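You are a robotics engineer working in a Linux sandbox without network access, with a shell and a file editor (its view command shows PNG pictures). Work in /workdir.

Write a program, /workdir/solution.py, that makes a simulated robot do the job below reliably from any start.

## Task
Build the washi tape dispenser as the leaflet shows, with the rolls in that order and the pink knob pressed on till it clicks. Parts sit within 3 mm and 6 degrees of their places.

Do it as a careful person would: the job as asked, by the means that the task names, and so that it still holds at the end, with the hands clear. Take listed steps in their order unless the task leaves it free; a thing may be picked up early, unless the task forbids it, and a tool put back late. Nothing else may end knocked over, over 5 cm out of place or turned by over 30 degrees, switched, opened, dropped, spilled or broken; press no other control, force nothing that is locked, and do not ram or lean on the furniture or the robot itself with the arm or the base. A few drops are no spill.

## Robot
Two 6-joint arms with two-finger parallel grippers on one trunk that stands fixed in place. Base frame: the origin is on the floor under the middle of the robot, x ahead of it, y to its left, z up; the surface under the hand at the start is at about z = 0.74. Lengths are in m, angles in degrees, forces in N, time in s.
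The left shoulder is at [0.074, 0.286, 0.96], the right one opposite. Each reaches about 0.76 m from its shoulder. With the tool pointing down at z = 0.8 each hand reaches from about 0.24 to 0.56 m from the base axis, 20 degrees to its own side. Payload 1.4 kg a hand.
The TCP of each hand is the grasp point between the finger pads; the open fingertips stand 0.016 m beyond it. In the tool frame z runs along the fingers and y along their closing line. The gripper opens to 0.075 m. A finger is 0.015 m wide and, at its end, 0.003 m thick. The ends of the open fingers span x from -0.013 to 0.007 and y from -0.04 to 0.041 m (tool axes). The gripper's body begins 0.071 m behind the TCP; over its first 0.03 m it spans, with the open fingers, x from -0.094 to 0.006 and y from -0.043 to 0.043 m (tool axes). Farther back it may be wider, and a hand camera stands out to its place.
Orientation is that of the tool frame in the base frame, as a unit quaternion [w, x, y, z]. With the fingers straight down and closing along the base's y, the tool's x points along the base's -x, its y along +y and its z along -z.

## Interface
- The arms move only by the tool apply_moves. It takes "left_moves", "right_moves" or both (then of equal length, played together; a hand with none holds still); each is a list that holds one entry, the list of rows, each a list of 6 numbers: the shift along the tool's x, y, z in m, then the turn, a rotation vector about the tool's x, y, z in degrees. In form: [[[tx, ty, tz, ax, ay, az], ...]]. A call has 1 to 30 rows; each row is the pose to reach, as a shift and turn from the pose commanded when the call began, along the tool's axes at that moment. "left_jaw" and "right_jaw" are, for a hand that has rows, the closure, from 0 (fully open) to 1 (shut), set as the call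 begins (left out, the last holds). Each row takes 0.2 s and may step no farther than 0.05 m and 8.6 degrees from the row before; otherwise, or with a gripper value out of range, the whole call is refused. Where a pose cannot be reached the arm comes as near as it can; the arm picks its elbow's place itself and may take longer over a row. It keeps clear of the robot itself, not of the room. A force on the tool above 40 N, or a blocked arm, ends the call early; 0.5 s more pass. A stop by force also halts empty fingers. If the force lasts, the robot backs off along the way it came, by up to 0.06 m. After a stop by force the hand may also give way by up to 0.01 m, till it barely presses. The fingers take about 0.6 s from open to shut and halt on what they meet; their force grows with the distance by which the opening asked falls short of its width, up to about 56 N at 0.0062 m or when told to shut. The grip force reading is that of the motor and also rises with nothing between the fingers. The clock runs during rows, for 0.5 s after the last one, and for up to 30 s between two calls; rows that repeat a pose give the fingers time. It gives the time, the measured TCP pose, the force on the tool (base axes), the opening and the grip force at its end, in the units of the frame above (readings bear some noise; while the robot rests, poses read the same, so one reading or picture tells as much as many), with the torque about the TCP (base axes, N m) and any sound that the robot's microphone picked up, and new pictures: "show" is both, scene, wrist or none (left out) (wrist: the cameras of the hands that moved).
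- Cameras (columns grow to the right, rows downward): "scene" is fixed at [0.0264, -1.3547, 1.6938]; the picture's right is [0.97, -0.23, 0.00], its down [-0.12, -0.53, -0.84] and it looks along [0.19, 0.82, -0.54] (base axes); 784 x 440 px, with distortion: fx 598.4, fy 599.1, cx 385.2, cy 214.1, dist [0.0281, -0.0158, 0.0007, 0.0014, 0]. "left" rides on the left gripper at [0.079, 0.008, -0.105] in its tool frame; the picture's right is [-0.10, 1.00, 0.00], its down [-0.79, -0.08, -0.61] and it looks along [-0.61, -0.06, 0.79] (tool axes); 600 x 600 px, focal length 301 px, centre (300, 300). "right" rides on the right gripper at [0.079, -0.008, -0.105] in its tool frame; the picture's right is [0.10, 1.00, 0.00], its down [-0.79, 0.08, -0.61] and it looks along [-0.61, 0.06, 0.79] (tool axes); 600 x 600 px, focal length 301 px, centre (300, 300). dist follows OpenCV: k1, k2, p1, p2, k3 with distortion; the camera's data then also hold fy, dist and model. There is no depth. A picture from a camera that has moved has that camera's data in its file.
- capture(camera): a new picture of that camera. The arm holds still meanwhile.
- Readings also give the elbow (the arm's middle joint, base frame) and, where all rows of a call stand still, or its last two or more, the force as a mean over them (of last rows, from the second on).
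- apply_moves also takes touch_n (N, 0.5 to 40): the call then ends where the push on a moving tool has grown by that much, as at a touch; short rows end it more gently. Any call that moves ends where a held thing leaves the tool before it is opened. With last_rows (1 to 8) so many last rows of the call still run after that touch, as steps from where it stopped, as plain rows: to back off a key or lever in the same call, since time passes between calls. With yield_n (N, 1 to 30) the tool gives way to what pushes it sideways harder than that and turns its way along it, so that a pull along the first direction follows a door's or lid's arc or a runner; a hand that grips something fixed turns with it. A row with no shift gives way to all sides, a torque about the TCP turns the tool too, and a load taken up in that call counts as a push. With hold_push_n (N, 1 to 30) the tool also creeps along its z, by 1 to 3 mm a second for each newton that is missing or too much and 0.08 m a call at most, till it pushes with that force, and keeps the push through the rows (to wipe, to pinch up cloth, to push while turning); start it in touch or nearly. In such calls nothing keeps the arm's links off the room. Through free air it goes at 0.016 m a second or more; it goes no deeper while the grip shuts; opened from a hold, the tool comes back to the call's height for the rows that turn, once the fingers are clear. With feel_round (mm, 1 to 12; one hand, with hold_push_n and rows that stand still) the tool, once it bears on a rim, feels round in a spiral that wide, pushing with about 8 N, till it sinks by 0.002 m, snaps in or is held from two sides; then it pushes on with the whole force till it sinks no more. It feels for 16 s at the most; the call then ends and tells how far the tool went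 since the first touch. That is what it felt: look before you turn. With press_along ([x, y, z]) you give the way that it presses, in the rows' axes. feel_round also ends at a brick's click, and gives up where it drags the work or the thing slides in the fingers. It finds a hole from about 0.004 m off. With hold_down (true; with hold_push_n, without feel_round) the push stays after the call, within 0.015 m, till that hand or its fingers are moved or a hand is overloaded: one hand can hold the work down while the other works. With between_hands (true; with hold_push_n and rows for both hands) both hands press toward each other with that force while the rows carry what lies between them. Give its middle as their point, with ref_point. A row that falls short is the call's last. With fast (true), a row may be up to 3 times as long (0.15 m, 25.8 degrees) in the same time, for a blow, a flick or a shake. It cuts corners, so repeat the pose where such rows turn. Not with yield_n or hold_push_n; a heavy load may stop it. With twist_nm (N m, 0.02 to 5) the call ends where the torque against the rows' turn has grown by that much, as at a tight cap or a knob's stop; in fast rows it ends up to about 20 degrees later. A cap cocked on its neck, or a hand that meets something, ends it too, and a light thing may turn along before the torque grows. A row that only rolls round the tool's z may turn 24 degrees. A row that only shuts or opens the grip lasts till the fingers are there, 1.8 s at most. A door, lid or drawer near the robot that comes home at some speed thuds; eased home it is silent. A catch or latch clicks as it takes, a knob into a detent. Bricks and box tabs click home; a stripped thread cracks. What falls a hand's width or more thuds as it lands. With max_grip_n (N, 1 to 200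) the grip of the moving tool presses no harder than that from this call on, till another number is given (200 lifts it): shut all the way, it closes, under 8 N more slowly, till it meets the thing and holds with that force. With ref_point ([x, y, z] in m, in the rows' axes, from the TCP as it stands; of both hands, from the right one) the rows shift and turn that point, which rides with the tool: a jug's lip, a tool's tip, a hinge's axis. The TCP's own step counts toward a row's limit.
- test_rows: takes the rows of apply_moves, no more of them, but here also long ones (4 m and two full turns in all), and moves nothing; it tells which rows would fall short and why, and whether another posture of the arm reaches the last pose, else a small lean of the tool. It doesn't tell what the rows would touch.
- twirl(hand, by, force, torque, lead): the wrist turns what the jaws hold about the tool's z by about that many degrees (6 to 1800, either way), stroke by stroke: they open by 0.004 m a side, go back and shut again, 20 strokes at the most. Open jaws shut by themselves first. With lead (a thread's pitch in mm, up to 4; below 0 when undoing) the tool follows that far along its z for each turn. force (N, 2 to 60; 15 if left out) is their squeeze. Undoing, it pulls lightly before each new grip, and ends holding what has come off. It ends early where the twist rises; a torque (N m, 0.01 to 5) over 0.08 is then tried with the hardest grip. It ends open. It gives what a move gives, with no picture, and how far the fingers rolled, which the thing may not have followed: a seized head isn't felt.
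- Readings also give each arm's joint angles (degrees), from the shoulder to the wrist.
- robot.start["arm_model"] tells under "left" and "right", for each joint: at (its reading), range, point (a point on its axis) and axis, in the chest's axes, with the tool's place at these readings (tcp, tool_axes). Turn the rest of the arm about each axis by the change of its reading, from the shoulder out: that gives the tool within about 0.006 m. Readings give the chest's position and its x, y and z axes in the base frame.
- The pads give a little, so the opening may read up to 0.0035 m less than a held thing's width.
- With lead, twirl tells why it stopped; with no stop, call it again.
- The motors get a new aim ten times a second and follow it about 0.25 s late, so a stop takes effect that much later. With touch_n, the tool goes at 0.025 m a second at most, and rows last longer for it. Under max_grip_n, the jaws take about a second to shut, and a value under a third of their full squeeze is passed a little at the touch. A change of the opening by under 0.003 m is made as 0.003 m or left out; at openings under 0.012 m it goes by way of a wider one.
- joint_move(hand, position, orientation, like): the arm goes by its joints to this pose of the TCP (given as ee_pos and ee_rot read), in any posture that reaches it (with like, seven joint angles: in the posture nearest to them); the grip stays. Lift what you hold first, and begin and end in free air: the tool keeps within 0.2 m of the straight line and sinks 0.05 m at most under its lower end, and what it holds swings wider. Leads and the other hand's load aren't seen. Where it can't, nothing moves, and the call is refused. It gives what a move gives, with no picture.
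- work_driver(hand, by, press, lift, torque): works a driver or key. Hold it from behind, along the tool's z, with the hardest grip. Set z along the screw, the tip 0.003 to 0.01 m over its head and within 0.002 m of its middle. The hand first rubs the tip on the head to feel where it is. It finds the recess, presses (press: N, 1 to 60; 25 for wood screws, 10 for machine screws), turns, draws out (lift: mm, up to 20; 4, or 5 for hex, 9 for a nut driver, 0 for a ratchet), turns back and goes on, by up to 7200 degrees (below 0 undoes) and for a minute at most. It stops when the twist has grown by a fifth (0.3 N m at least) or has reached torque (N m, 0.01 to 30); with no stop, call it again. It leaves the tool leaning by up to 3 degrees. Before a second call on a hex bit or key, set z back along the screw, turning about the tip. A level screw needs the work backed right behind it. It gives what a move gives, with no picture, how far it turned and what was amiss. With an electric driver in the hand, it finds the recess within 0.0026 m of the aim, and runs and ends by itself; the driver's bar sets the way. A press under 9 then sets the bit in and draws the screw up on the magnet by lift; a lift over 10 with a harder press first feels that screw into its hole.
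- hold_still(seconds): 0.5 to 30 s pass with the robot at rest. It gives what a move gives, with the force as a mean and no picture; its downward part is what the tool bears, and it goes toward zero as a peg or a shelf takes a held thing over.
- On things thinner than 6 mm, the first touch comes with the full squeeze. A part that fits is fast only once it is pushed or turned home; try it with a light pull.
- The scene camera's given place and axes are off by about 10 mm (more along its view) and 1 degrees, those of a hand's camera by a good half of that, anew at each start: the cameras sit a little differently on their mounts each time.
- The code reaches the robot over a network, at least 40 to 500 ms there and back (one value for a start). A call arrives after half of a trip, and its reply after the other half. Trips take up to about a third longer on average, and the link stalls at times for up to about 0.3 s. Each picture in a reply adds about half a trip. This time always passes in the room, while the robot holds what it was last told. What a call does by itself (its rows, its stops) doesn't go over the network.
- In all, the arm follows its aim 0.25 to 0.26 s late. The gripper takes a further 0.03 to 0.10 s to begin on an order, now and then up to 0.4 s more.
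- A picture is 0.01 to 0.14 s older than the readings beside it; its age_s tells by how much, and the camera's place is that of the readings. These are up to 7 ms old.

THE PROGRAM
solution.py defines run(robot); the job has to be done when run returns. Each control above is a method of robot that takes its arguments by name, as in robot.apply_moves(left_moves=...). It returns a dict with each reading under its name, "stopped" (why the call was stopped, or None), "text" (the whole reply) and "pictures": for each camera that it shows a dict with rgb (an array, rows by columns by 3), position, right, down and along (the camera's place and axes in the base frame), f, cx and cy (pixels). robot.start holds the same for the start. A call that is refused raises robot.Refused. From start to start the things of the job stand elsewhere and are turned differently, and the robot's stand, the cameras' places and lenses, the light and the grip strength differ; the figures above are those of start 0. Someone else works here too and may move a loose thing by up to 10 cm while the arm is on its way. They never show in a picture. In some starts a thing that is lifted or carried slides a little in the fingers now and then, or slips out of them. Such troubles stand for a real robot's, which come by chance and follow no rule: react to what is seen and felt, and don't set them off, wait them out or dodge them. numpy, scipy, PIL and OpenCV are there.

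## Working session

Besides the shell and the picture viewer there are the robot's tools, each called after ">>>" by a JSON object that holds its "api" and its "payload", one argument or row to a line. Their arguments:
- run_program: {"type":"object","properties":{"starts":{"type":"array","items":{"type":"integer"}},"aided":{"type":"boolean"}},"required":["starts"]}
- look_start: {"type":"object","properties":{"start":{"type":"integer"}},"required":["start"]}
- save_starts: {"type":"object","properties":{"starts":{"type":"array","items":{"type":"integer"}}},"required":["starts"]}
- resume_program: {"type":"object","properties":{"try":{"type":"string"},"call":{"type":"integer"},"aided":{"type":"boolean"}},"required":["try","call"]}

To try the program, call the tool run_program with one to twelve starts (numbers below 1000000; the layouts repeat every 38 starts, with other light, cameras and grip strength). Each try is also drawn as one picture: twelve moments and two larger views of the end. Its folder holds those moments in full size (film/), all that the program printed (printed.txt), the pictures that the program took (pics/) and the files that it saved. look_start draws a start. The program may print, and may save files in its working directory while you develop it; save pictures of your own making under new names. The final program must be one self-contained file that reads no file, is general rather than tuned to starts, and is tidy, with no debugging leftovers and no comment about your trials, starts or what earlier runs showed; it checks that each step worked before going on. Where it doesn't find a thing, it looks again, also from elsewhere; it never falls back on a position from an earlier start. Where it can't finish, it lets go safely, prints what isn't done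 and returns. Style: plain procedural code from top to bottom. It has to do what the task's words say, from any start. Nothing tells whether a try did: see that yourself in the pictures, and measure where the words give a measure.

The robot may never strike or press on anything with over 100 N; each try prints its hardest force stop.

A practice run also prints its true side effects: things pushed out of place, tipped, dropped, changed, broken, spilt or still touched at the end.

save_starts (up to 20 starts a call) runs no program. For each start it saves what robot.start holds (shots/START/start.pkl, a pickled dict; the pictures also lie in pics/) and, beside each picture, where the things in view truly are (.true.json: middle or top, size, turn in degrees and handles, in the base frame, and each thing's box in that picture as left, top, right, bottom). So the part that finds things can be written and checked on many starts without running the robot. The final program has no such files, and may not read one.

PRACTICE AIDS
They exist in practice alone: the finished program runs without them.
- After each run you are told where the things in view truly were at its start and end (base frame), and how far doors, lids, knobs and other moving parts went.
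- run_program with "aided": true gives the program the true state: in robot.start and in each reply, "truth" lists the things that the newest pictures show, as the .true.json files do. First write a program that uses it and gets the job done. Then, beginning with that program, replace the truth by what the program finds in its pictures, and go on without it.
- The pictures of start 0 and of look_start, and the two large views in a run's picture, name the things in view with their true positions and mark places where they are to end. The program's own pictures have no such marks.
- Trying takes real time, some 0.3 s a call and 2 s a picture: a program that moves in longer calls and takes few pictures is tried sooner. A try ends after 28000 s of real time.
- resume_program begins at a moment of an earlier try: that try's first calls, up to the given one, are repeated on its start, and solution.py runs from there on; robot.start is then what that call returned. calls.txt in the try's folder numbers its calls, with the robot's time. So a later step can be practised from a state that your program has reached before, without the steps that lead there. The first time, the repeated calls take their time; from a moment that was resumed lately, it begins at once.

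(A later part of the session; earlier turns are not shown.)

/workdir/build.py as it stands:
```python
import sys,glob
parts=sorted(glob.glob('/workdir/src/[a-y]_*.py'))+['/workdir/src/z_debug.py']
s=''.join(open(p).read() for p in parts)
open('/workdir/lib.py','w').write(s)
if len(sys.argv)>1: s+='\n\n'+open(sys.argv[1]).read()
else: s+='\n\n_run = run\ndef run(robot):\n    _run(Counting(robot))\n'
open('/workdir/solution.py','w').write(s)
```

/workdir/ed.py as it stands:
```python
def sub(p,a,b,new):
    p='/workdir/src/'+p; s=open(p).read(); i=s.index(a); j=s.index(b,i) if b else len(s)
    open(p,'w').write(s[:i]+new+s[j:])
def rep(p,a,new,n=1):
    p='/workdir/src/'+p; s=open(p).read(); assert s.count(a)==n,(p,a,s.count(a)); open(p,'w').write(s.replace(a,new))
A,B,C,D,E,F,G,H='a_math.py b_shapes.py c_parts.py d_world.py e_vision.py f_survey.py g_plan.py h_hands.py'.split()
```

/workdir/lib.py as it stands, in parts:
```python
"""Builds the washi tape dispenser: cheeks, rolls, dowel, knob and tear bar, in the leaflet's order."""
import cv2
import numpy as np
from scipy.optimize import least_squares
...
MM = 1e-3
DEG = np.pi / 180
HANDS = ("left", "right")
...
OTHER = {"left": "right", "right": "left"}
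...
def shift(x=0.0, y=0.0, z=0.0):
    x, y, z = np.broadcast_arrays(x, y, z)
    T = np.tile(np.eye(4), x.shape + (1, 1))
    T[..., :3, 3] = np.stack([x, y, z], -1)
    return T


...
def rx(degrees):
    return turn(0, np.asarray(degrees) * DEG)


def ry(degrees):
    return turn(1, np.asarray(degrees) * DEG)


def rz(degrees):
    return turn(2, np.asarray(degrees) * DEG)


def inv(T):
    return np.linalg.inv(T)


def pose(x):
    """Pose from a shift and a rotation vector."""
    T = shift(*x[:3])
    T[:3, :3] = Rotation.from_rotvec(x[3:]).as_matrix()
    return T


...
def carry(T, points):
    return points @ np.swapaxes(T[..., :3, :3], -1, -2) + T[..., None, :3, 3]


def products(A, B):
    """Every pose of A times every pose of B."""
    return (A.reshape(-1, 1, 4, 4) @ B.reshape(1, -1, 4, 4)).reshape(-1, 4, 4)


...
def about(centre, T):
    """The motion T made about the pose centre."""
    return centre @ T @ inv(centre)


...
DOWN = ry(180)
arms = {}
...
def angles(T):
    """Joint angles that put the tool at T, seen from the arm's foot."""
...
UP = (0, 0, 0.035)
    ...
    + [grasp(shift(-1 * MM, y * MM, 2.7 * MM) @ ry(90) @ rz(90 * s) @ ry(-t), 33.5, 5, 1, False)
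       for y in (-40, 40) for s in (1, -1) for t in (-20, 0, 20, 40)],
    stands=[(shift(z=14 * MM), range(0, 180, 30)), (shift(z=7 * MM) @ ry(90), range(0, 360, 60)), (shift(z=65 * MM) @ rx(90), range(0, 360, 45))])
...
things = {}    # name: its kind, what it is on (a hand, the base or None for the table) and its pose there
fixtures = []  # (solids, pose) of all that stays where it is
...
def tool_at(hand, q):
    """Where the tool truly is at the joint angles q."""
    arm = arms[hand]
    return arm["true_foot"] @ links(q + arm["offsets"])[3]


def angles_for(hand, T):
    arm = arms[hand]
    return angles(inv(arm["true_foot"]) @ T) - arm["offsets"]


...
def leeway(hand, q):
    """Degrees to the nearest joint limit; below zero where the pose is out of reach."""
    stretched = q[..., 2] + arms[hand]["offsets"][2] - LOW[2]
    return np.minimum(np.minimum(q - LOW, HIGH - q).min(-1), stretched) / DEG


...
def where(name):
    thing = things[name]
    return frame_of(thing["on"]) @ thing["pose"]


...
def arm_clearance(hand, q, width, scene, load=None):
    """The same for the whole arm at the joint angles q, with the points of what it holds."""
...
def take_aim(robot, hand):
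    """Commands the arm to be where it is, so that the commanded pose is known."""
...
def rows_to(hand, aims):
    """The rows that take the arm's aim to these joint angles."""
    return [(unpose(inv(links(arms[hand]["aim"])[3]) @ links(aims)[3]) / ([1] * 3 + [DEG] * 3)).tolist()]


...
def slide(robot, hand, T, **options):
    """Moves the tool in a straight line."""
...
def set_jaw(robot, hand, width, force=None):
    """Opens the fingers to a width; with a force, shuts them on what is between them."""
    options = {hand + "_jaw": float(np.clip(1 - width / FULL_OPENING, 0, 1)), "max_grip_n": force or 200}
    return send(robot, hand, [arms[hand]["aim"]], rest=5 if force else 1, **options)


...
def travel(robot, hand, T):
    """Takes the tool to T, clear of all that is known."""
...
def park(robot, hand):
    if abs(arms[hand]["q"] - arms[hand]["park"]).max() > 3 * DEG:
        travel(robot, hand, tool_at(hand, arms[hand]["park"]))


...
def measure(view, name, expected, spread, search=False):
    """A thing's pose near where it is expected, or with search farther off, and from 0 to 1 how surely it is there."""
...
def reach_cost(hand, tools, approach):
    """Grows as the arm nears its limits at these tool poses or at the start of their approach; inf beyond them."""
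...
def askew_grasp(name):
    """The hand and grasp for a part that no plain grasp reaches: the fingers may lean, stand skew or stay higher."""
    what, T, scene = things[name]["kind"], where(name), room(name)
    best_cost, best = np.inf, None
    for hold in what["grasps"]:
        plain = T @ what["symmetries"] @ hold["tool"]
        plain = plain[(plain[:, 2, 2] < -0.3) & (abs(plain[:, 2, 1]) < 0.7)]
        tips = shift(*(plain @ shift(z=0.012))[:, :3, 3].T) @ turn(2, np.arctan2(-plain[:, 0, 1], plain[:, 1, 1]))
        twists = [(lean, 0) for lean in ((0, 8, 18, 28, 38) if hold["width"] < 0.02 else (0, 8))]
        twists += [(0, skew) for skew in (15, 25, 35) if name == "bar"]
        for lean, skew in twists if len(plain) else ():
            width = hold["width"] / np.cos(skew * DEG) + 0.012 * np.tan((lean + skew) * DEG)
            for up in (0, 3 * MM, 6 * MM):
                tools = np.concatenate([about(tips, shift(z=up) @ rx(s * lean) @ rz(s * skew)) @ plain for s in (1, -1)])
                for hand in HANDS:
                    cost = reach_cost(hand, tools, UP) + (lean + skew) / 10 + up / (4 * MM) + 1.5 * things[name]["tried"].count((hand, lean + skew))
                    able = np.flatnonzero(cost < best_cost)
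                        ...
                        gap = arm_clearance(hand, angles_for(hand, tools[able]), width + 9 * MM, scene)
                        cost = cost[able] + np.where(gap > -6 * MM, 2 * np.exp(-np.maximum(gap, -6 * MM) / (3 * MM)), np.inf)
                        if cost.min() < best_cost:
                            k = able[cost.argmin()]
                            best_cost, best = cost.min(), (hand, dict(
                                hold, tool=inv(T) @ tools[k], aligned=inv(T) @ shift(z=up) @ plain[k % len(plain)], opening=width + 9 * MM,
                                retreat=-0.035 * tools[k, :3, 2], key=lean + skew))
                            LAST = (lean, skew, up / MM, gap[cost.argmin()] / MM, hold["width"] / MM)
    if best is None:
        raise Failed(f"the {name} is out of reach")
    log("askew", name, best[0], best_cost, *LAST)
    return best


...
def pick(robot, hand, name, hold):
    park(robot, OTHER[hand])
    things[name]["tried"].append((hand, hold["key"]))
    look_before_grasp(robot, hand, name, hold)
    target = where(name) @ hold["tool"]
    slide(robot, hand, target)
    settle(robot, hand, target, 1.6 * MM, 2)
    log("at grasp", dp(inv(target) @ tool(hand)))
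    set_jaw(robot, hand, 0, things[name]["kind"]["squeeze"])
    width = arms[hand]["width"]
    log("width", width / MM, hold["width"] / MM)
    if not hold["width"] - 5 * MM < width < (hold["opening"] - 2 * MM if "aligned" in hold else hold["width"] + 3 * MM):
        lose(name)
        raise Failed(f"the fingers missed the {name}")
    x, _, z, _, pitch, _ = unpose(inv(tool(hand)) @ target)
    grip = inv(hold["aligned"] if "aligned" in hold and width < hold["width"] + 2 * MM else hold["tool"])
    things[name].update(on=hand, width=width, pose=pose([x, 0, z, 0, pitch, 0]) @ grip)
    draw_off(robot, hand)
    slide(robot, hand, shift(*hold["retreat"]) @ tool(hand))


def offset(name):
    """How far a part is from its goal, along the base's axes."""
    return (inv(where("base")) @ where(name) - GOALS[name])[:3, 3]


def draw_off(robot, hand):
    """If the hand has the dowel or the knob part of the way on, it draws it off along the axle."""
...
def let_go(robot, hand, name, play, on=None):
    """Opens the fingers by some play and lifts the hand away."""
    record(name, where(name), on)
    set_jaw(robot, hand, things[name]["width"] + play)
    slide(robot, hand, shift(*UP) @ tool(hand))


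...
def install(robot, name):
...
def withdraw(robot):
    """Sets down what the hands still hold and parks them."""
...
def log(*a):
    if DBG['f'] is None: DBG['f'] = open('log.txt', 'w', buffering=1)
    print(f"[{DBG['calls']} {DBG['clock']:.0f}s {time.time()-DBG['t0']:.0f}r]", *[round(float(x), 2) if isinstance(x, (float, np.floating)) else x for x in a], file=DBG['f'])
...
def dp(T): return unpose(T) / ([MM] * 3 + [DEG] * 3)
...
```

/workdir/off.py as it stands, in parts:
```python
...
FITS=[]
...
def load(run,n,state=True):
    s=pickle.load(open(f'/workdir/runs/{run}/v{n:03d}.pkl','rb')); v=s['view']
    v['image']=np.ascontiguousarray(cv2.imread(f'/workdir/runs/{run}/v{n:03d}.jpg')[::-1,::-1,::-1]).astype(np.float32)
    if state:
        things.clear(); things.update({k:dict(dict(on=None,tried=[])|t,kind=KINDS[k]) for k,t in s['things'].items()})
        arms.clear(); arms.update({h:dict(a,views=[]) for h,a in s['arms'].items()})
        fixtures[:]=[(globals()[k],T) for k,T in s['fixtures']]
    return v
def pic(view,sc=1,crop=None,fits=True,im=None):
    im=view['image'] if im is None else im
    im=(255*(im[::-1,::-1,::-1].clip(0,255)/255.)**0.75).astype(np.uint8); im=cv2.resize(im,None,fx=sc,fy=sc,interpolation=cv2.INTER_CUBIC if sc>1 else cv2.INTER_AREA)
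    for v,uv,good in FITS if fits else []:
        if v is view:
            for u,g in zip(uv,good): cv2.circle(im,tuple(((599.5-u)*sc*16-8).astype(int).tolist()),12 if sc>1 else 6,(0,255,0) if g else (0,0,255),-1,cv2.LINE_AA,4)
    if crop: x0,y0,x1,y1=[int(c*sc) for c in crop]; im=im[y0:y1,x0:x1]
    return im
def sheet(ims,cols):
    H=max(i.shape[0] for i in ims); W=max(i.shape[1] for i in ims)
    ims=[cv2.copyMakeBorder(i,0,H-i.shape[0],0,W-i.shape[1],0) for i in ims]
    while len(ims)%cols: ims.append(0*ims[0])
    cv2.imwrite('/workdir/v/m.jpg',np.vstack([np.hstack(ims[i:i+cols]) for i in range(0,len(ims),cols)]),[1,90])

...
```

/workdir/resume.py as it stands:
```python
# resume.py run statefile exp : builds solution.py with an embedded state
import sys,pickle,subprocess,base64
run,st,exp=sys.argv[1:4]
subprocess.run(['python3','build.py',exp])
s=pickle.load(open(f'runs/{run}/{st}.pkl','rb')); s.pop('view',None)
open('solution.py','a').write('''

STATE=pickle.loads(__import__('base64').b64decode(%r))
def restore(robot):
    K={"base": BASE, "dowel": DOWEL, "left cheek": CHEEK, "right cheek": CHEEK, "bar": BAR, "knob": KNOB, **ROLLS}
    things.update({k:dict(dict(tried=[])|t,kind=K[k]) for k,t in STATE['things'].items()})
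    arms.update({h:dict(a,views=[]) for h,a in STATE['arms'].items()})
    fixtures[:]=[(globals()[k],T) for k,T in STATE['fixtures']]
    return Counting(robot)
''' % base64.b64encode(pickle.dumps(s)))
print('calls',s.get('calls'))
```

```bash
cd /workdir && cut -c1-200 runs/032_start6/log.txt; python3 show.py 032_start6 3 0.8 0r 1r 2r
```

```text
[6 684s 437r] left 0.07 -1 -20 model 225 (np.int64(222), "the arm would meet the robot's body", '0.006')
[7 684s 437r] left 0.07 -1 0 model 225 (np.int64(222), "the arm would meet the robot's body", '0.006')
[8 684s 438r] left 0.07 -1 20 model 234 (np.int64(222), "the arm would meet the robot's body", '0.006')
[9 684s 438r] left 0.07 -1 40 model 234 (np.int64(222), "the arm would meet the robot's body", '0.006')
[10 684s 438r] left 0.07 -1 55 model 240 (np.int64(222), "the arm would meet the robot's body", '0.006')
[12 685s 439r] left 0.04 -1 -20 model 213 (np.int64(204), "the arm would meet the robot's body", '0.006')
[13 685s 439r] left 0.04 -1 0 model 213 (np.int64(204), "the arm would meet the robot's body", '0.006')
[14 685s 440r] left 0.04 -1 20 model 234 (np.int64(204), "the arm would meet the robot's body", '0.006')
[15 685s 440r] left 0.04 -1 40 model 234 (np.int64(204), "the arm would meet the robot's body", '0.006')
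[16 685s 440r] left 0.04 -1 55 model 240 (np.int64(204), "the arm would meet the robot's body", '0.006')
[20 694s 444r] right 0.07 1 -20 model 225 (np.int64(222), "the arm would meet the robot's body", '0.005')
[21 694s 444r] right 0.07 1 0 model 225 (np.int64(222), "the arm would meet the robot's body", '0.006')
[22 694s 445r] right 0.07 1 20 model 234 (np.int64(222), "the arm would meet the robot's body", '0.006')
[23 694s 445r] right 0.07 1 40 model 234 (np.int64(222), "the arm would meet the robot's body", '0.005')
[24 694s 445r] right 0.07 1 55 model 240 (np.int64(222), "the arm would meet the robot's body", '0.005')
[26 695s 446r] right 0.04 1 -20 model 213 (np.int64(204), "the arm would meet the robot's body", '0.006')
[27 695s 446r] right 0.04 1 0 model 213 (np.int64(204), "the arm would meet the robot's body", '0.006')
[28 695s 447r] right 0.04 1 20 model 234 (np.int64(204), "the arm would meet the robot's body", '0.006')
[29 695s 447r] right 0.04 1 40 model 234 (np.int64(204), "the arm would meet the robot's body", '0.006')
[30 695s 447r] right 0.04 1 55 model 240 (np.int64(204), "the arm would meet the robot's body", '0.006')
[32 700s 450r] VIEW 0 right
[34 702s 452r] VIEW 1 right
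[36 705s 454r] VIEW 2 right
```

View /workdir/v/m.jpg

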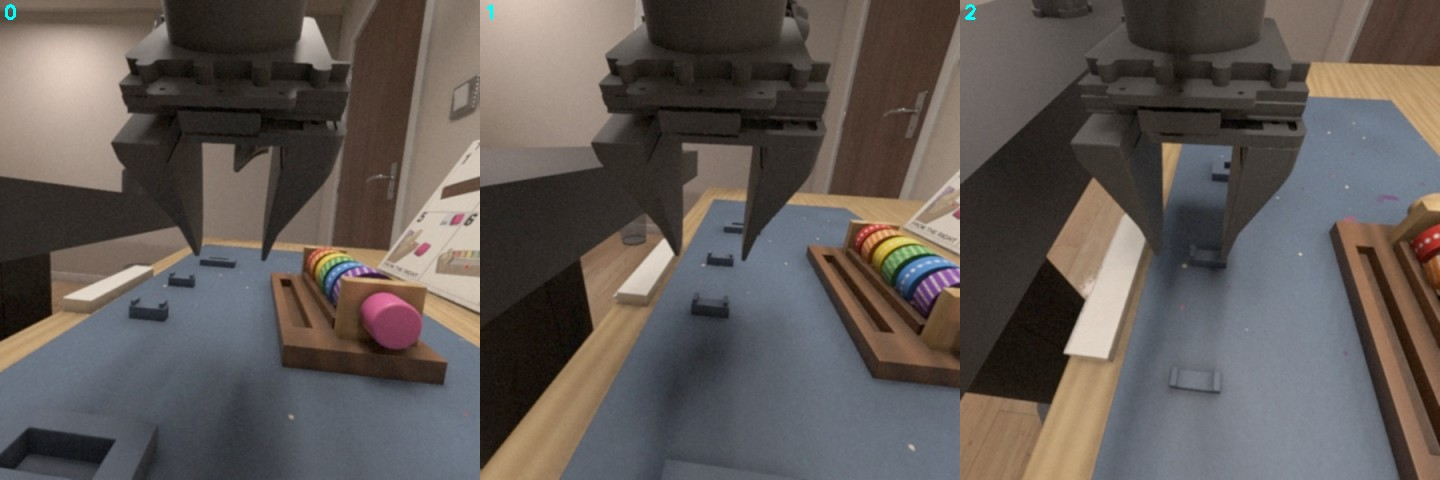

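```bash
cd /workdir && python3 - <<'E'
exec(open('/workdir/ed.py').read())
rep(C,"for y in (-40, 40) for s in (1, -1) for t in (-20, 0, 20, 40)]","for y in (0, -40, 40) for s in (1, -1) for t in (-20, 0, 20, 40)]")
sub(G,"        twists = [(lean, 0)","    if best is None:",'''        leans = (0, 8, 18, 28, 38) if hold["width"] < 0.02 else (0, 8)
        for lean, skew in product(leans, (0, 15, 25, 35, 45) if name == "bar" else (0,)) if len(plain) else ():
            opening = hold["width"] / np.cos(skew * DEG) + 0.012 * np.tan(max(lean, skew) * DEG) + 9 * MM
            twists = products(rz(np.unique([skew, -skew])), rx(np.unique([lean, -lean])))
            for up, hand in product((0, 3 * MM, 6 * MM), HANDS):
                tools = np.concatenate([about(tips, shift(z=up) @ twist) @ plain for twist in twists])
                cost = reach_cost(hand, tools, UP) + (lean + skew) / 10 + up / (3 * MM) + 1.5 * things[name]["tried"].count((hand, lean + skew))
                able = np.flatnonzero(cost < best_cost)
                if len(able):
                    gap = arm_clearance(hand, angles_for(hand, tools[able]), opening, scene)
                    cost = cost[able] + np.where(gap > -9 * MM, 2 * np.exp(-np.maximum(gap, -9 * MM) / (3 * MM)), np.inf)
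                    if cost.min() < best_cost:
                        k = able[cost.argmin()]
                        best_cost, best = cost.min(), (hand, dict(
                            hold, tool=inv(T) @ tools[k], aligned=inv(T) @ shift(z=up) @ plain[k % len(plain)], opening=opening,
                            retreat=-0.035 * tools[k, :3, 2], key=lean + skew))
                        LAST = (lean, skew, up / MM, gap[cost.argmin()] / MM, hold["width"] / MM, dp(tools[k]))
''')
rep(A,"import cv2\n","from itertools import product\n\nimport cv2\n")
E
python3 build.py; cat > /tmp/t1.py <<'E'
exec(open('/workdir/off.py').read())
VERB=True
load('031_start6',93)
for a in arms.values(): a['q']=a['park']
for dx in (0,3,8):
    t=time.time(); T=where('bar'); things['bar']['pose']=shift(dx*MM)@T; askew_grasp('bar'); things['bar']['pose']=T; print(time.time()-t)
E
python3 /tmp/t1.py
```

```text
askew bar left 10.26 8 35 0.0 -3.12 33.5 [ 189.14   45.78  758.52   72.96 -140.8     5.38]
1.4656648635864258
askew bar left 8.45 8 35 6.0 0.21 33.5 [ 192.14   45.78  764.52   72.96 -140.8     5.38]
1.4500255584716797
askew bar right 6.79 8 25 3.0 -0.41 33.5 [ 194.67  -33.62  762.63   85.12 -134.17    7.98]
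1.3774964809417725
```

```bash
cd /workdir && python3 - <<'E'
exec(open('/workdir/ed.py').read())
rep(G,"""        for lean, skew in product(leans, (0, 15, 25, 35, 45) if name == "bar" else (0,)) if len(plain) else ():
""","""        skews = (0, 15, 25, 35, 45) if name == "bar" and abs(hold["tool"][1, 3]) < 0.02 else (0,)
        for lean, skew in product(leans, skews) if len(plain) else ():
""")
sub(H,"""    grip = inv(hold["aligned"] if""","def offset(",'''    things[name].update(on=hand, width=min(width, hold["width"]), pose=pose([x, 0, z, 0, pitch, 0]) @ inv(hold["tool"]))
    draw_off(robot, hand)
    slide(robot, hand, shift(*hold["retreat"]) @ tool(hand))
    if "aligned" in hold and arms[hand]["width"] < hold["width"] + 2 * MM:
        things[name]["pose"] = pose([x, 0, z, 0, pitch, 0]) @ inv(hold["aligned"])


''')
rep(H,"""set_jaw(robot, hand, things[name]["width"] + play)""","""set_jaw(robot, hand, arms[hand]["width"] + play)""")
E
cat > exp/bar.py <<'E'
def run(robot):
    robot=restore(robot); things['base']['seen']=True
    for hand in HANDS: take_aim(robot,hand)
    install(robot,'bar')
    withdraw(robot)
E
python3 resume.py 031_start6 state344 exp/bar.py
```

```text
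calls None
```

>>> {"api": "resume_program", "payload": {
  "try": "031_start6",
  "call": 344
}}

```text
start 6: the program crashed; ended at 795 s after 59 calls; force stops 0; side effects: none; picture: runs/033_start6/film.png
truly, at the start (base frame, m): dispenser cheek middle [0.29, 0.15, 0.773], turned -90.0 degrees; dispenser cheek middle [0.29, -0.19, 0.773], turned -90.0 degrees; patterned roll middle [0.463, -0.35, 0.753], turned -159.0 degrees; patterned roll middle [0.496, 0.136, 0.753], turned -124.0 degrees; patterned roll middle [0.354, -0.262, 0.753], turned -111.0 degrees; patterned roll middle [0.502, 0.322, 0.753], turned -45.0 degrees; patterned roll middle [0.523, -0.154, 0.753], turned -111.0 degrees; patterned roll middle [0.241, 0.214, 0.753], turned -170.0 degrees; dowel middle [0.263, -0.019, 0.767], turned 0.0 degrees; tear bar middle [0.192, 0.006, 0.747], turned -91.0 degrees; end knob middle [0.235, -0.181, 0.755], turned -90.0 degrees; taping board middle [0.38, -0.02, 0.751], turned -90.0 degrees; dispenser base middle [0.426, -0.02, 0.76], turned -90.0 degrees
truly, at the end (base frame, m): dispenser cheek middle [0.441, 0.052, 0.777], turned -90.0 degrees; dispenser cheek middle [0.441, -0.093, 0.777], turned -90.0 degrees; patterned roll middle [0.44, 0.032, 0.784], turned -1.0 degrees; patterned roll middle [0.439, 0.011, 0.784], turned -1.0 degrees; patterned roll middle [0.441, -0.01, 0.784], turned -2.0 degrees; patterned roll middle [0.439, -0.031, 0.784], turned 0.0 degrees; patterned roll middle [0.44, -0.052, 0.784], turned 179.0 degrees; patterned roll middle [0.441, -0.073, 0.784], turned 0.0 degrees; dowel middle [0.441, -0.017, 0.783], turned 0.0 degrees; tear bar middle [0.179, 0.011, 0.747], turned -96.0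 degrees; end knob middle [0.44, -0.109, 0.783], turned 0.0 degrees; taping board middle [0.38, -0.02, 0.751], turned -90.0 degrees; dispenser base middle [0.426, -0.02, 0.76], turned -90.0 degrees
Traceback (most recent call last):
  File "solution.py", line 1821, in run
    install(robot,'bar')
    ~~~~~~~^^^^^^^^^^^^^
  File "solution.py", line 1751, in install
    raise Failed(trouble or f"the {name} does not get to its place")
<run_path>.Failed: the bar is out of reach
```

```bash
cd /workdir && cut -c1-200 runs/033_start6/log.txt | head -60; head -20 runs/033_start6/moves.txt | cut -c1-220; python3 show.py 033_start6 3 0.8 0 1 2
```

```text
[2 0s 3r] plan bar left 0 inf 5.09 [295. 255. 760.   0.   0.   0.]
[2 0s 4r] askew bar right 10.58 8 45 3.0 -2.12 33.5 [ 188.58    5.14  762.08   60.33 -146.45    2.75]
[5 688s 13r] TEXT right ["right hand out of reach, approached as far as the arm can: row 27 (row 27: the arm would meet the robot's body; short by 0.012 m and 0.0 degrees)"]
[7 689s 14r] FAILED the arm fell short
[11 693s 15r] TEXT right ["right hand out of reach, approached as far as the arm can: row 1 (row 1: the arm would meet the robot's body; short by 0.02 m and 0.0 degrees)"]
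[11 693s 18r] plan bar left 0 inf 5.09 [295. 255. 760.   0.   0.   0.]
[11 693s 18r] askew bar left 10.59 8 45 3.0 -2.12 33.5 [ 188.58    5.14  762.08   60.33 -146.45    2.75]
[14 701s 23r] FAILED the arm fell short
[16 701s 27r] plan bar left 0 inf 5.09 [295. 255. 760.   0.   0.   0.]
[16 701s 28r] askew bar left 10.59 8 45 3.0 -2.12 33.5 [ 188.58    5.14  762.08   60.33 -146.45    2.75]
[20 713s 33r] VIEW 0 left
[20 713s 33r] measure bar 0.92 0.9 1.0 [ 0.56 -2.16  0.05] [0.46 0.66 0.04]
[21 715s 34r] TEXT left ["left hand out of reach, approached as far as the arm can: row 3 (row 3: the arm would meet the robot's body; short by 0.013 m and 1.0 degrees)"]
[23 716s 35r] at grasp [ -0.09   0.36 -11.89  -0.49   0.89   0.23]
[24 720s 38r] width 0.0 33.5
[24 720s 38r] FAILED the fingers missed the bar
[31 728s 43r] VIEW 1 left
[33 732s 47r] VIEW 2 left
[35 736s 49r] VIEW 3 left
[35 736s 49r] measure bar 0.94 0.18 1.0 [  9.07 -10.11  -3.74] [-13.69   1.95   2.27]
[35 736s 49r] measure bar 0.82 0.95 1.0 [-8.09  9.53 -0.89] [ 1.36  2.05 -0.72]
[35 736s 49r] measure bar 0.0 0.0 0.0 [-0. -0.  0.] [0. 0. 0.]
[35 736s 49r] measure bar 0.96 0.18 1.0 [ 5.05 -2.15  0.81] [-1.18 -1.43  0.48]
[35 736s 49r] measure bar 0.96 0.18 1.0 [ 0.1  -0.04  0.01] [-0.02 -0.01  0.06]
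[35 736s 49r] measure bar 0.59 0.95 1.0 [-0.67  0.3  -0.04] [ 0.58 -1.26  0.97]
[35 736s 49r] measure bar 0.0 0.0 0.0 [ 0. -0. -0.] [0. 0. 0.]
[35 736s 49r] measure bar 0.83 0.53 0.01 [ 7.29 -3.99  8.25] [-7.82 -1.25  1.5 ]
[35 736s 49r] measure bar 0.57 0.87 0.01 [ 4.29 -3.28  4.22] [ 0.4   2.25 -4.03]
[35 736s 50r] measure bar 0.88 0.54 0.0 [ 0.17 18.78  1.39] [ 0.97  1.34 -3.74]
[35 736s 50r] measure bar 0.83 0.53 0.01 [ 7.29 -3.99  8.25] [-7.82 -1.25  1.5 ]
[35 736s 50r] measure bar 0.86 0.35 0.01 [-0.42 -0.65  0.5 ] [-3.46 -0.44 -3.31]
[35 736s 50r] measure bar 0.52 0.83 0.01 [-0.21 -0.42  0.21] [-2.32  0.04 -2.18]
[35 736s 50r] measure bar 0.51 0.7 0.01 [-0.34  0.1   0.2 ] [0.38 0.27 0.52]
[35 736s 50r] agreed bar 0 0.59 [168.93   7.2  749.67   8.36  83.2    0.  ]
[35 736s 50r] agreed bar 0 0.01 [387.89 -26.   764.71   0.39  -0.09  -0.66]
[35 736s 51r] measure bar 0.14 0.97 0.99 [-0.06  0.02 -6.77] [-3.8  -1.01  0.03]
[35 736s 51r] measure bar 0.22 0.03 0.0 [0.07 0.04 1.15] [-2.33  3.58 -0.08]
[35 736s 51r] measure bar 0.0 0.0 0.0 [ 0.  0. -0.] [0. 0. 0.]
[35 736s 51r] measure bar 0.34 1.0 0.87 [-0.28 -0.12  7.68] [ 7.1  -1.47  0.1 ]
[35 736s 51r] measure bar 0.8 1.0 0.95 [ 3.24  0.95 -1.48] [1.44 1.33 2.92]
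[35 736s 51r] measure bar 0.14 0.81 0.91 [ 0.14  0.08 -2.71] [-1.74  5.75 -0.13]
[35 736s 52r] measure bar 0.96 0.99 1.0 [-0.39  0.09 -1.26] [-0.02  5.88 -0.43]
[35 736s 52r] measure bar 1.0 0.33 1.0 [0.75 0.12 0.09] [-0.77  2.35  0.55]
[35 736s 52r] measure bar 0.96 0.99 1.0 [-1.09  0.62 -0.17] [ 0.85 -3.12 -1.75]
[35 736s 52r] measure bar 0.0 0.0 0.0 [-0.  0.  0.] [0. 0. 0.]
[35 736s 52r] measure bar 1.0 0.33 1.0 [ 1.29 -0.37  0.2 ] [-0.86  3.09  1.71]
[35 736s 52r] measure bar 1.0 0.33 1.0 [-0.  0. -0.] [-0.01  0.    0.02]
[35 736s 52r] measure bar 0.95 0.98 1.0 [-0.56  0.03 -0.05] [ 0.64 -1.73  0.35]
[35 736s 52r] measure bar 0.0 0.0 0.0 [ 0. -0. -0.] [0. 0. 0.]
[35 736s 52r] agreed bar 1 0.98 [ 174.      8.57  747.08 -123.34    6.06  124.41]
[35 736s 55r] plan bar left 0 inf 5.09 [295. 255. 760.   0.   0.   0.]
[35 736s 55r] FAILED the bar is out of reach
[37 736s 61r] plan bar left 0 inf 5.09 [295. 255. 760.   0.   0.   0.]
[37 736s 62r] FAILED the bar is out of reach
[39 736s 68r] plan bar left 0 inf 5.09 [295. 255. 760.   0.   0.   0.]
[39 736s 68r] FAILED the bar is out of reach
[41 736s 74r] plan bar left 0 inf 5.09 [295. 255. 760.   0.   0.   0.]
[41 736s 74r] FAILED the bar is out of reach
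[43 736s 80r] plan bar left 0 inf 5.09 [295. 255. 760.   0.   0.   0.]
[43 736s 80r] FAILED the bar is out of reach
3 left 33.28 8.95 97.51 73.57 -0.25 -33.05 -0.22 -0.21 -0.81 0.63 0.47 0.51 0.5 -0.1 -1.2 0.01 -0.04 -0.03 276.62 467.06 971.94 35.4 0.1
4 right 4.1 41.77 107.15 26.1 48.85 -96.63 0.03 -0.11 0.05 0.14 -0.07 0.01 -0.1 -1.4 0.1 0.0 -0.02 0.01 435.48 -124.08 825.84 68.5 0.0
5 right 59.73 52.7 75.49 68.2 11.5 -14.83 0.19 -0.67 3.18 -3.0 0.46 -0.22 1.3 0.8 0.1 0.0 0.01 0.03 203.63 15.6 804.11 68.5 0.0
6 right 59.78 52.77 75.39 68.31 11.41 -14.74 0.14 -0.74 3.28 -3.1 0.55 -0.31 0.7 1.6 0.0 -0.03 -0.01 0.01 203.55 15.51 804.02 68.5 0.1
10 right 59.64 52.68 75.49 68.32 11.39 -14.71 0.03 -0.01 0.01 -0.01 0.01 -0.03 -0.8 -0.5 0.9 0.01 -0.03 0.01 203.43 15.16 804.33 74.5 0.1
11 right 59.64 52.68 75.49 68.32 11.39 -14.71 0.01 -3.66 -2.69 5.98 0.0 -0.01 0.7 -0.2 0.3 0.0 -0.02 0.02 203.43 15.16 804.33 74.5 0.1
12 right -32.94 9.49 104.6 66.23 -0.34 32.71 -0.15 -0.73 -7.43 7.96 0.12 0.31 0.6 -1.3 0.2 0.02 -0.02 -0.02 267.18 -468.97 937.87 74.5 0.0
13 right -32.95 9.5 104.57 66.25 -0.34 32.72 -0.13 -0.74 -7.39 7.94 0.12 0.29 0.6 -0.4 0.2 0.0 -0.01 0.0 267.18 -469.07 937.97 74.5 0.0
17 right -32.94 9.05 97.1 73.75 0.06 33.39 0.43 -0.29 -0.42 0.44 0.16 -0.38 -0.2 -0.4 -0.5 -0.03 -0.03 0.01 270.86 -470.41 972.39 74.5 0.1
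18 left 33.25 8.89 97.49 73.55 -0.32 -33.14 0.03 -0.01 0.01 -0.0 -0.0 -0.03 0.9 -0.4 -0.2 -0.02 -0.01 0.02 276.77 467.14 972.24 68.4 0.0
19 left -45.66 30.16 119.11 36.39 -21.98 87.65 0.13 0.52 0.06 -0.09 -0.34 0.02 -0.6 0.5 0.3 -0.02 -0.03 0.02 198.64 10.72 794.39 68.4 0.1
20 left -45.66 30.15 119.15 36.35 -22.03 87.64 0.12 0.53 0.02 -0.05 -0.28 0.03 0.2 0.5 -0.3 -0.01 0.02 0.0 198.49 10.69 794.38 68.4 0.0
21 left -47.35 32.5 121.23 30.64 -21.24 89.42 -1.32 1.66 1.31 -3.5 1.04 1.84 0.2 -0.7 0.8 0.0 0.07 -0.01 191.87 7.81 773.67 68.4 0.1
22 left -47.35 32.48 121.27 30.62 -21.24 89.42 -1.37 1.74 1.32 -3.48 1.11 1.86 0.8 0.3 0.0 -0.05 0.02 -0.05 191.77 7.91 773.67 68.4 0.1
23 left -47.35 32.5 121.27 30.6 -21.24 89.42 -1.37 1.72 1.32 -3.46 1.11 1.86 -0.2 0.0 0.5 0.03 0.0 -0.03 191.77 7.91 773.57 68.4 0.1
24 left -47.47 32.56 121.49 30.39 -21.45 89.93 -1.25 1.66 1.1 -3.26 1.32 1.35 0.7 -0.3 0.0 -0.02 0.03 0.02 190.38 7.74 772.96 0.0 20.2
26 left -47.48 32.5 121.57 30.26 -21.47 89.91 0.0 0.06 -0.08 0.13 0.02 0.02 -0.3 -0.1 0.0 0.03 -0.01 -0.02 190.38 7.63 773.06 8.0 0.1
27 left -46.93 26.91 120.16 37.53 -21.53 89.32 -0.06 -0.66 -0.2 0.26 0.09 0.29 0.4 0.8 0.1 -0.01 -0.02 0.01 190.87 8.64 807.08 8.0 0.0
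29 left -46.91 26.92 120.11 37.58 -21.53 89.29 -0.08 -0.67 -0.15 0.21 0.09 0.32 -0.6 -0.3 0.2 0.01 -0.06 0.02 191.07 8.63 807.18 75.0 0.1
30 left -50.28 19.91 107.82 54.7 -11.1 68.55 -0.29 -0.25 -0.49 0.46 0.53 -0.12 1.3 0.0 0.3 -0.01 -0.02 0.0 203.29 12.51 874.22 75.0 0.1
```

View /workdir/v/m.jpg

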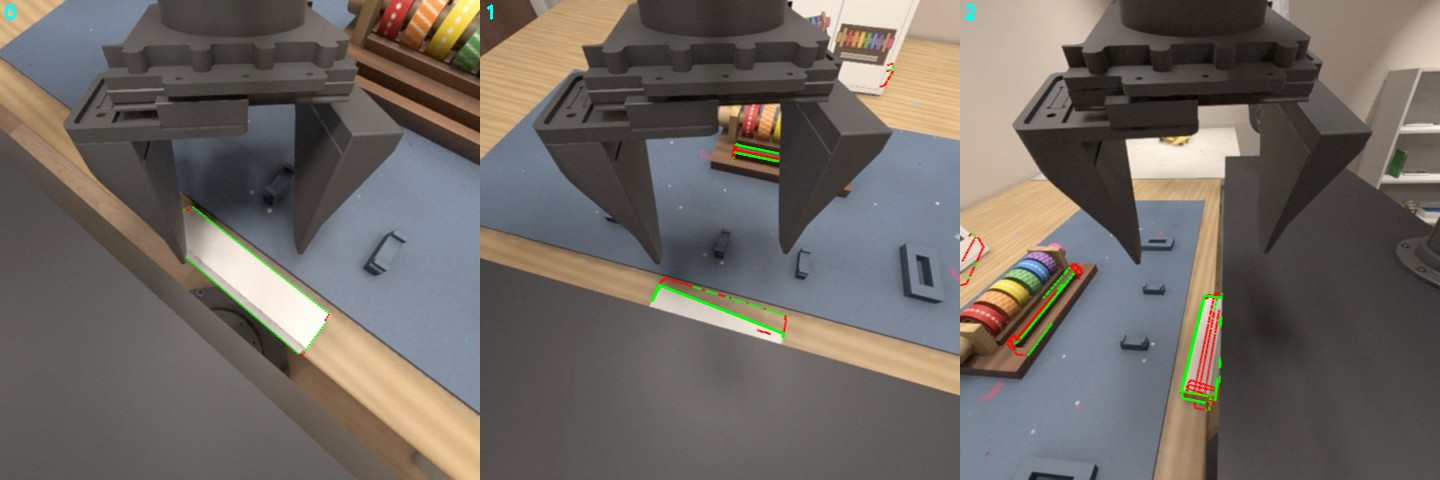

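```bash
cd /workdir && cat > exp/plat.py <<'E'
import re
def run(robot):
    robot=restore(robot); things['base']['seen']=True
    for hand in HANDS: take_aim(robot,hand)
    hand='left'
    park(robot,OTHER[hand])
    travel(robot,hand,shift(0.3,0.0,0.86)@DOWN)
    w=0.06; set_jaw(robot,hand,w)
    for skew in (0,20,35,45,55,65):
      for lean in (0,8):
        out=[]
        for t in (-45,-30,-15,0,15,30,45):
            xs=np.arange(210,140,-3)
            R=rz(-90+skew)@rx(lean)@ry(-t)@DOWN
            if (R[:3,1][0]*R[:3,1][2])>0: R=rz(-90+skew)@rx(-lean)@ry(-t)@DOWN
            c=carry(R,np.array([[x,s*w/2,0.016] for x in (-.0068,.0047) for s in (1,-1)]))
            s=-1 if R[0,1]>0 else 1
            near=carry(R,np.array([[x,s*w/2,0.016] for x in (-.0068,.0047)])); p=near[near[:,0].argmax()]
            T=shift(xs*MM-p[0],0.0,0.742-c[:,2].min())@R
            way=angles(inv(arms[hand]['foot'])@T)
            if leeway(hand,way).min()<0: out.append('  --   '); continue
            r=robot.test_rows(**{hand+'_moves':rows_to(hand,way)})
            m=re.search(r'\(row (\d+): ([^;]*); short by ([0-9.]+)',r['text'])
            g=arm_clearance(hand,angles_for(hand,T),w,fixtures[:1])
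            out.append(f"{xs[int(m[1])-1]+float(m[3])*1000 if m else 0:.0f}/{xs[np.argmax(g<0)]+1}")
        log(skew,lean,*out)
E
python3 resume.py 031_start6 state344 exp/plat.py
```

```text
calls None
```

>>> {"api": "resume_program", "payload": {
  "try": "031_start6",
  "call": 344
}}

```text
start 6: the program ran to its end; ended at 688 s after 77 calls; force stops 0; side effects: none; picture: runs/034_start6/film.png
truly, at the start (base frame, m): dispenser cheek middle [0.29, 0.15, 0.773], turned -90.0 degrees; dispenser cheek middle [0.29, -0.19, 0.773], turned -90.0 degrees; patterned roll middle [0.463, -0.35, 0.753], turned -159.0 degrees; patterned roll middle [0.496, 0.136, 0.753], turned -124.0 degrees; patterned roll middle [0.354, -0.262, 0.753], turned -111.0 degrees; patterned roll middle [0.502, 0.322, 0.753], turned -45.0 degrees; patterned roll middle [0.523, -0.154, 0.753], turned -111.0 degrees; patterned roll middle [0.241, 0.214, 0.753], turned -170.0 degrees; dowel middle [0.263, -0.019, 0.767], turned 0.0 degrees; tear bar middle [0.192, 0.006, 0.747], turned -91.0 degrees; end knob middle [0.235, -0.181, 0.755], turned -90.0 degrees; taping board middle [0.38, -0.02, 0.751], turned -90.0 degrees; dispenser base middle [0.426, -0.02, 0.76], turned -90.0 degrees
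truly, at the end (base frame, m): dispenser cheek middle [0.441, 0.052, 0.777], turned -90.0 degrees; dispenser cheek middle [0.441, -0.093, 0.777], turned -90.0 degrees; patterned roll middle [0.44, 0.032, 0.784], turned -1.0 degrees; patterned roll middle [0.439, 0.011, 0.784], turned -1.0 degrees; patterned roll middle [0.441, -0.01, 0.784], turned -2.0 degrees; patterned roll middle [0.439, -0.031, 0.784], turned 0.0 degrees; patterned roll middle [0.44, -0.052, 0.784], turned 179.0 degrees; patterned roll middle [0.441, -0.073, 0.784], turned 0.0 degrees; dowel middle [0.441, -0.017, 0.783], turned 0.0 degrees; tear bar middle [0.192, 0.006, 0.747], turned -91.0 degrees; end knob middle [0.44, -0.109, 0.783], turned 0.0 degrees; taping board middle [0.38, -0.02, 0.751], turned -90.0 degrees; dispenser base middle [0.426, -0.02, 0.76], turned -90.0 degrees; tape dispenser leaflet middle [0.715, 0.046, 0.873], turned -86.0 degrees
```

```bash
cd /workdir && cut -c1-200 runs/034_start6/log.txt
```

```text
[11 683s 13r] 0 0   --    190/187 190/187 190/187 190/205 190/208 190/211
[17 683s 15r] 0 8   --    185/184 183/181 180/178 180/178 182/184 183/184
[23 683s 18r] 20 0   --    179/178 186/184 193/193 199/211 205/211 262/211
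[29 683s 21r] 20 8   --    171/166 177/172 183/181 191/190 197/205 256/211
[35 683s 25r] 35 0   --    171/166 182/196 192/211 228/211 252/211 267/211
[41 683s 28r] 35 8   --    164/163 173/175 185/202 208/211 247/211 263/211
[47 683s 31r] 45 0   --    166/166 178/208 191/211 233/211 253/211 269/211
[53 683s 35r] 45 8   --    162/166 171/184 184/211 229/211 249/211 266/211
[59 683s 38r] 55 0   --    162/166 174/211 189/211 234/211 255/211 270/211
[65 683s 41r] 55 8   --    161/166 170/193 183/211 230/211 251/211 267/211
[71 683s 44r] 65 0   --    158/169 171/211 186/211 232/211 255/211 271/211
[77 683s 46r] 65 8   --    159/166 169/205 182/211 229/211 251/211 268/211
```

```bash
cd /workdir && cat > /tmp/t1.py <<'E'
exec(open('/workdir/off.py').read())
VERB=True
ims=[]
FLIP=shift(z=5.5*MM)@rx(180)
for run,n,crop in (('033_start6',0,(200,230,440,470)),('031_start6',7,(240,440,480,600))):
    load('033_start6',0); T=where('bar'); v=load(run,n,False)
    if n==7: v['camera']=tool_at(v['hand'],v['q'])@arms[v['hand']]['mount']
    ims.append(pic(v,2,crop))
    for X in (T,T@FLIP):
        FITS.clear(); U,s=measure(v,'bar',X,(5,5,1.5,4,4,5)); print(dp(U)); ims.append(pic(v,2,crop))
sheet(ims,3)
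E
python3 /tmp/t1.py; grep -n "bar" runs/031_start2/log.txt | tail -12 | cut -c1-150;  grep -n "VIEW" runs/031_start2/log.txt | tail -7
```

```text
measure bar 0.92 0.9 1.0 [ 0.51 -2.1   0.05] [0.46 0.66 0.04]
[182.44   4.62 747.64   0.84  86.18  -1.27]
measure bar 1.0 0.97 1.0 [ 1.07 -1.27  0.1 ] [-0.21  0.57 -0.47]
[ 187.27    4.4   747.29 -129.74    1.14  123.15]
measure bar 0.96 1.0 1.0 [ 1.56 -0.82  0.13] [ 1.03 -0.2  -0.47]
[183.02   3.77 747.14   1.59  87.46  -0.41]
measure bar 1.0 1.0 1.0 [ 1.18 -1.87  0.12] [ 0.76 -0.24 -1.12]
[ 188.24    3.59  746.65 -130.32    0.99  122.42]
65:[47 87s 69r] measure bar 0.99 1.0 1.0 [ 0.25 -0.62  0.16] [-2.43 -2.12 -1.12]
66:[47 87s 69r] spot bar [357.09  76.78 758.88]
1028:[477 991s 820r] plan bar left 18 0.09 0.59 None
1030:[481 1002s 826r] measure bar 0.83 1.0 1.0 [-0.42  0.2  -0.2 ] [ 2.47  0.08 -0.19]
1034:[486 1009s 832r] grip bar 0.52 [ 0.33  0.01 -0.04  0.07  0.04 -0.09]
1035:[486 1009s 832r] grip wide bar 0.53 [ 0.33 -0.06 -0.03  0.03  0.06 -0.01]
1038:[489 1013s 835r] grip bar 0.67 [ 0.35 -0.04 -0.23 -0.05  0.22 -0.06]
1039:[489 1013s 835r] grip wide bar 0.68 [ 0.35 -0.05 -0.25 -0.06  0.23 -0.04]
1042:[491 1018s 841r] down bar 0.0 [ 0.25 -0.28 -0.61] [-1.7  0.9  0.7]
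1045:[494 1022s 843r] measure bar 0.87 1.0 0.97 [-0.78  0.08 -0.1 ] [-0.19 -0.14 -1.13]
1046:[494 1022s 843r] seated bar 0.87 [-0.18 -0.15 -1.13 -0.78  0.08 -0.1 ]
1014:[459 955s 750r] VIEW 128 left
1017:[464 961s 761r] VIEW 129 right
1029:[481 1002s 826r] VIEW 130 left
1033:[486 1009s 832r] VIEW 131 left
1036:[489 1013s 835r] VIEW 132 left
1040:[491 1018s 841r] VIEW 133 left
1043:[494 1022s 843r] VIEW 134 left
```

View /workdir/v/m.jpg

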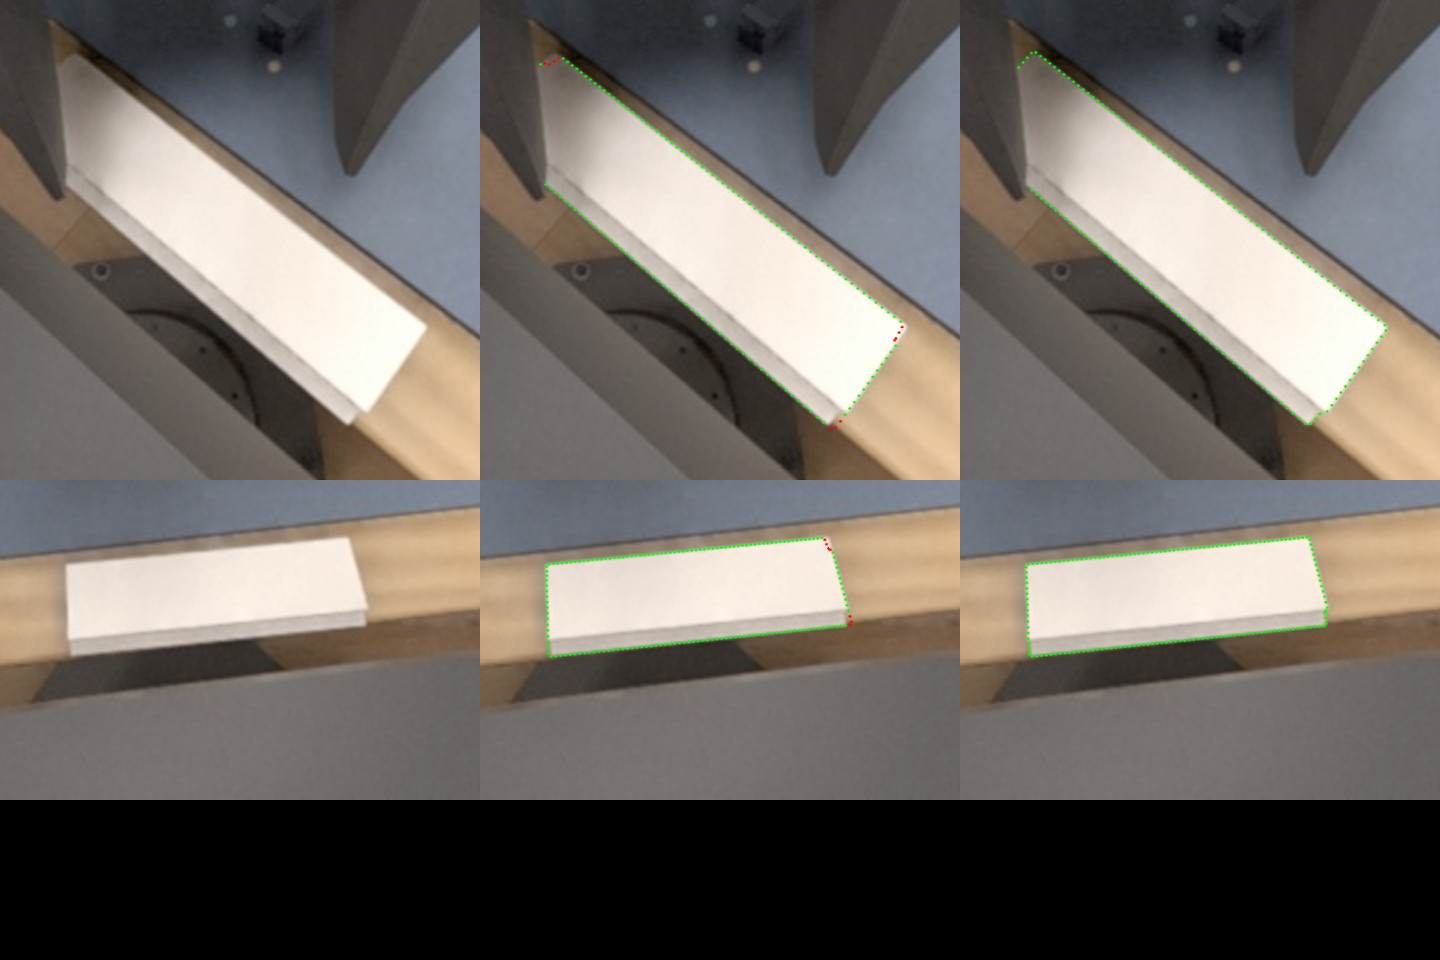

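```bash
cd /workdir && python3 show.py 031_start2 3 1.3 130r:130,130,500,500 131r:130,130,500,500 132r:130,130,500,500 130:130,130,500,500 131:130,130,500,500 132:130,130,500,500; for r in 4 29; do grep "bar\|VIEW" runs/031_start$r/log.txt | tail -32 | cut -c1-120; done
```

```text
[408 788s 602r] VIEW 100 right
[408 788s 603r] grip bar 0.44 [ 0.9   0.12 -0.63  0.22  0.05 -0.34]
[408 788s 603r] grip wide bar 0.46 [ 1.58  0.15 -0.56  0.28 -0.4  -0.42]
[410 793s 609r] VIEW 101 right
[410 793s 609r] down bar 0.0 [-0.15  2.8   8.4 ] [-1.1 -0.7  3.6]
[413 798s 616r] VIEW 102 right
[413 798s 616r] grip bar 0.61 [-0.01  0.11  0.12  0.08 -0.1  -0.16]
[413 798s 616r] grip wide bar 0.62 [-0.01  0.11  0.13  0.09 -0.11 -0.17]
[416 802s 619r] VIEW 103 right
[416 802s 619r] grip bar 0.43 [ 0.98  0.12 -0.43  0.26 -0.13 -0.34]
[416 802s 620r] grip wide bar 0.41 [ 4.7   0.2   3.89  0.03 -4.8  -0.24]
[418 808s 626r] VIEW 104 right
[418 808s 626r] down bar 0.0 [-0.31  2.32  8.32] [ 0.1 -1.   3. ]
[421 813s 632r] VIEW 105 right
[421 813s 632r] grip bar 0.51 [-0.06  0.15  0.53 -0.05 -1.58 -0.16]
[421 813s 632r] grip wide bar 0.61 [-0.09  0.15  0.62  0.05 -1.67 -0.17]
[425 818s 636r] VIEW 106 right
[425 818s 637r] grip bar 0.46 [ 0.29  0.02  0.01  0.1  -0.05 -0.17]
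[425 818s 637r] grip wide bar 0.46 [ 1.07  0.05 -0.24  0.2  -0.29 -0.28]
[427 823s 643r] VIEW 107 right
[427 823s 643r] down bar 0.5 [-0.12  3.58  8.13] [-2.9 -1.2  3. ]
[430 828s 649r] VIEW 108 right
[430 828s 649r] grip bar 0.66 [-0.12  0.06  0.69  0.07 -0.6  -0.12]
[430 828s 649r] grip wide bar 0.66 [-0.15  0.06  0.79  0.08 -0.65 -0.12]
[433 832s 652r] VIEW 109 right
[433 832s 652r] grip bar 0.45 [ 0.05  0.01 -0.07 -0.24  0.11 -0.  ]
[433 832s 652r] grip wide bar 0.45 [ 0.95  0.03 -0.43  0.15 -0.19 -0.22]
[435 838s 659r] VIEW 110 right
[435 838s 660r] down bar -0.5 [-0.36  0.37 -0.7 ] [-1.   0.   1.7]
[438 841s 664r] VIEW 111 right
[438 841s 664r] measure bar 0.73 1.0 0.7 [-0.17 -0.73  0.06] [-0.18 -0.99  1.03]
[438 841s 664r] seated bar 0.73 [-0.17 -0.99  1.03 -0.16 -0.73  0.06]
[387 755s 600r] VIEW 98 right
[387 755s 600r] grip bar 0.77 [ 0.15  0.21  0.96  0.27 -0.85 -0.19]
[387 755s 600r] grip wide bar 0.86 [ 0.93  0.18  0.06  0.16 -3.77 -0.05]
[392 762s 605r] VIEW 99 right
[392 762s 605r] grip bar 0.6 [ 0.15  0.14  0.23  0.15 -0.11 -0.08]
[392 762s 605r] grip wide bar 0.62 [-0.09  0.16  0.59  0.15 -0.12 -0.05]
[395 768s 615r] VIEW 100 right
[395 768s 615r] down bar 0.0 [ 3.17  4.09 14.07] [-1.1 -0.7  3.9]
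[398 773s 621r] VIEW 101 right
[398 773s 621r] grip bar 1.0 [ 0.1   0.07 -0.33 -0.02  0.09 -0.39]
[403 780s 626r] VIEW 102 right
[403 780s 626r] grip bar 0.71 [ 0.19  0.07  0.4   0.1  -0.18 -0.07]
[403 780s 626r] grip wide bar 0.7 [ 0.23  0.07  0.39  0.13 -0.18 -0.12]
[406 786s 635r] VIEW 103 right
[406 786s 635r] down bar 0.0 [0.18 4.02 9.25] [-2.4 -0.8  1.7]
[409 791s 641r] VIEW 104 right
[409 791s 641r] grip bar 1.0 [ 0.02 -0.   -0.1  -0.02 -0.02 -0.1 ]
[413 798s 646r] VIEW 105 right
[413 798s 646r] grip bar 0.68 [ 0.17  0.11  0.54  0.07 -0.21  0.01]
[413 798s 646r] grip wide bar 0.68 [ 0.02  0.13  0.78  0.1  -0.23 -0.02]
[416 804s 654r] VIEW 106 right
[416 804s 654r] down bar 0.5 [ 3.56  3.32 14.44] [-1.6 -0.9  3.1]
[419 809s 660r] VIEW 107 right
[419 809s 660r] grip bar 0.98 [ 0.07  0.   -0.13 -0.08  0.04 -0.01]
[424 815s 665r] VIEW 108 right
[424 815s 666r] grip bar 0.7 [ 0.17  0.06  0.5   0.06 -0.2  -0.01]
[424 815s 666r] grip wide bar 0.7 [ 0.17  0.05  0.58  0.03 -0.22  0.02]
[427 821s 675r] VIEW 109 right
[427 821s 675r] down bar -0.5 [-0.16  0.33  0.61] [-2.2 -1.1  0.4]
[431 826s 681r] VIEW 110 right
[431 826s 681r] measure bar 0.95 1.0 0.99 [ 0.17  0.15 -0.07] [ 0.25  0.47 -0.08]
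[431 826s 681r] seated bar 0.95 [ 0.24  0.47 -0.08  0.17  0.15 -0.07]
```

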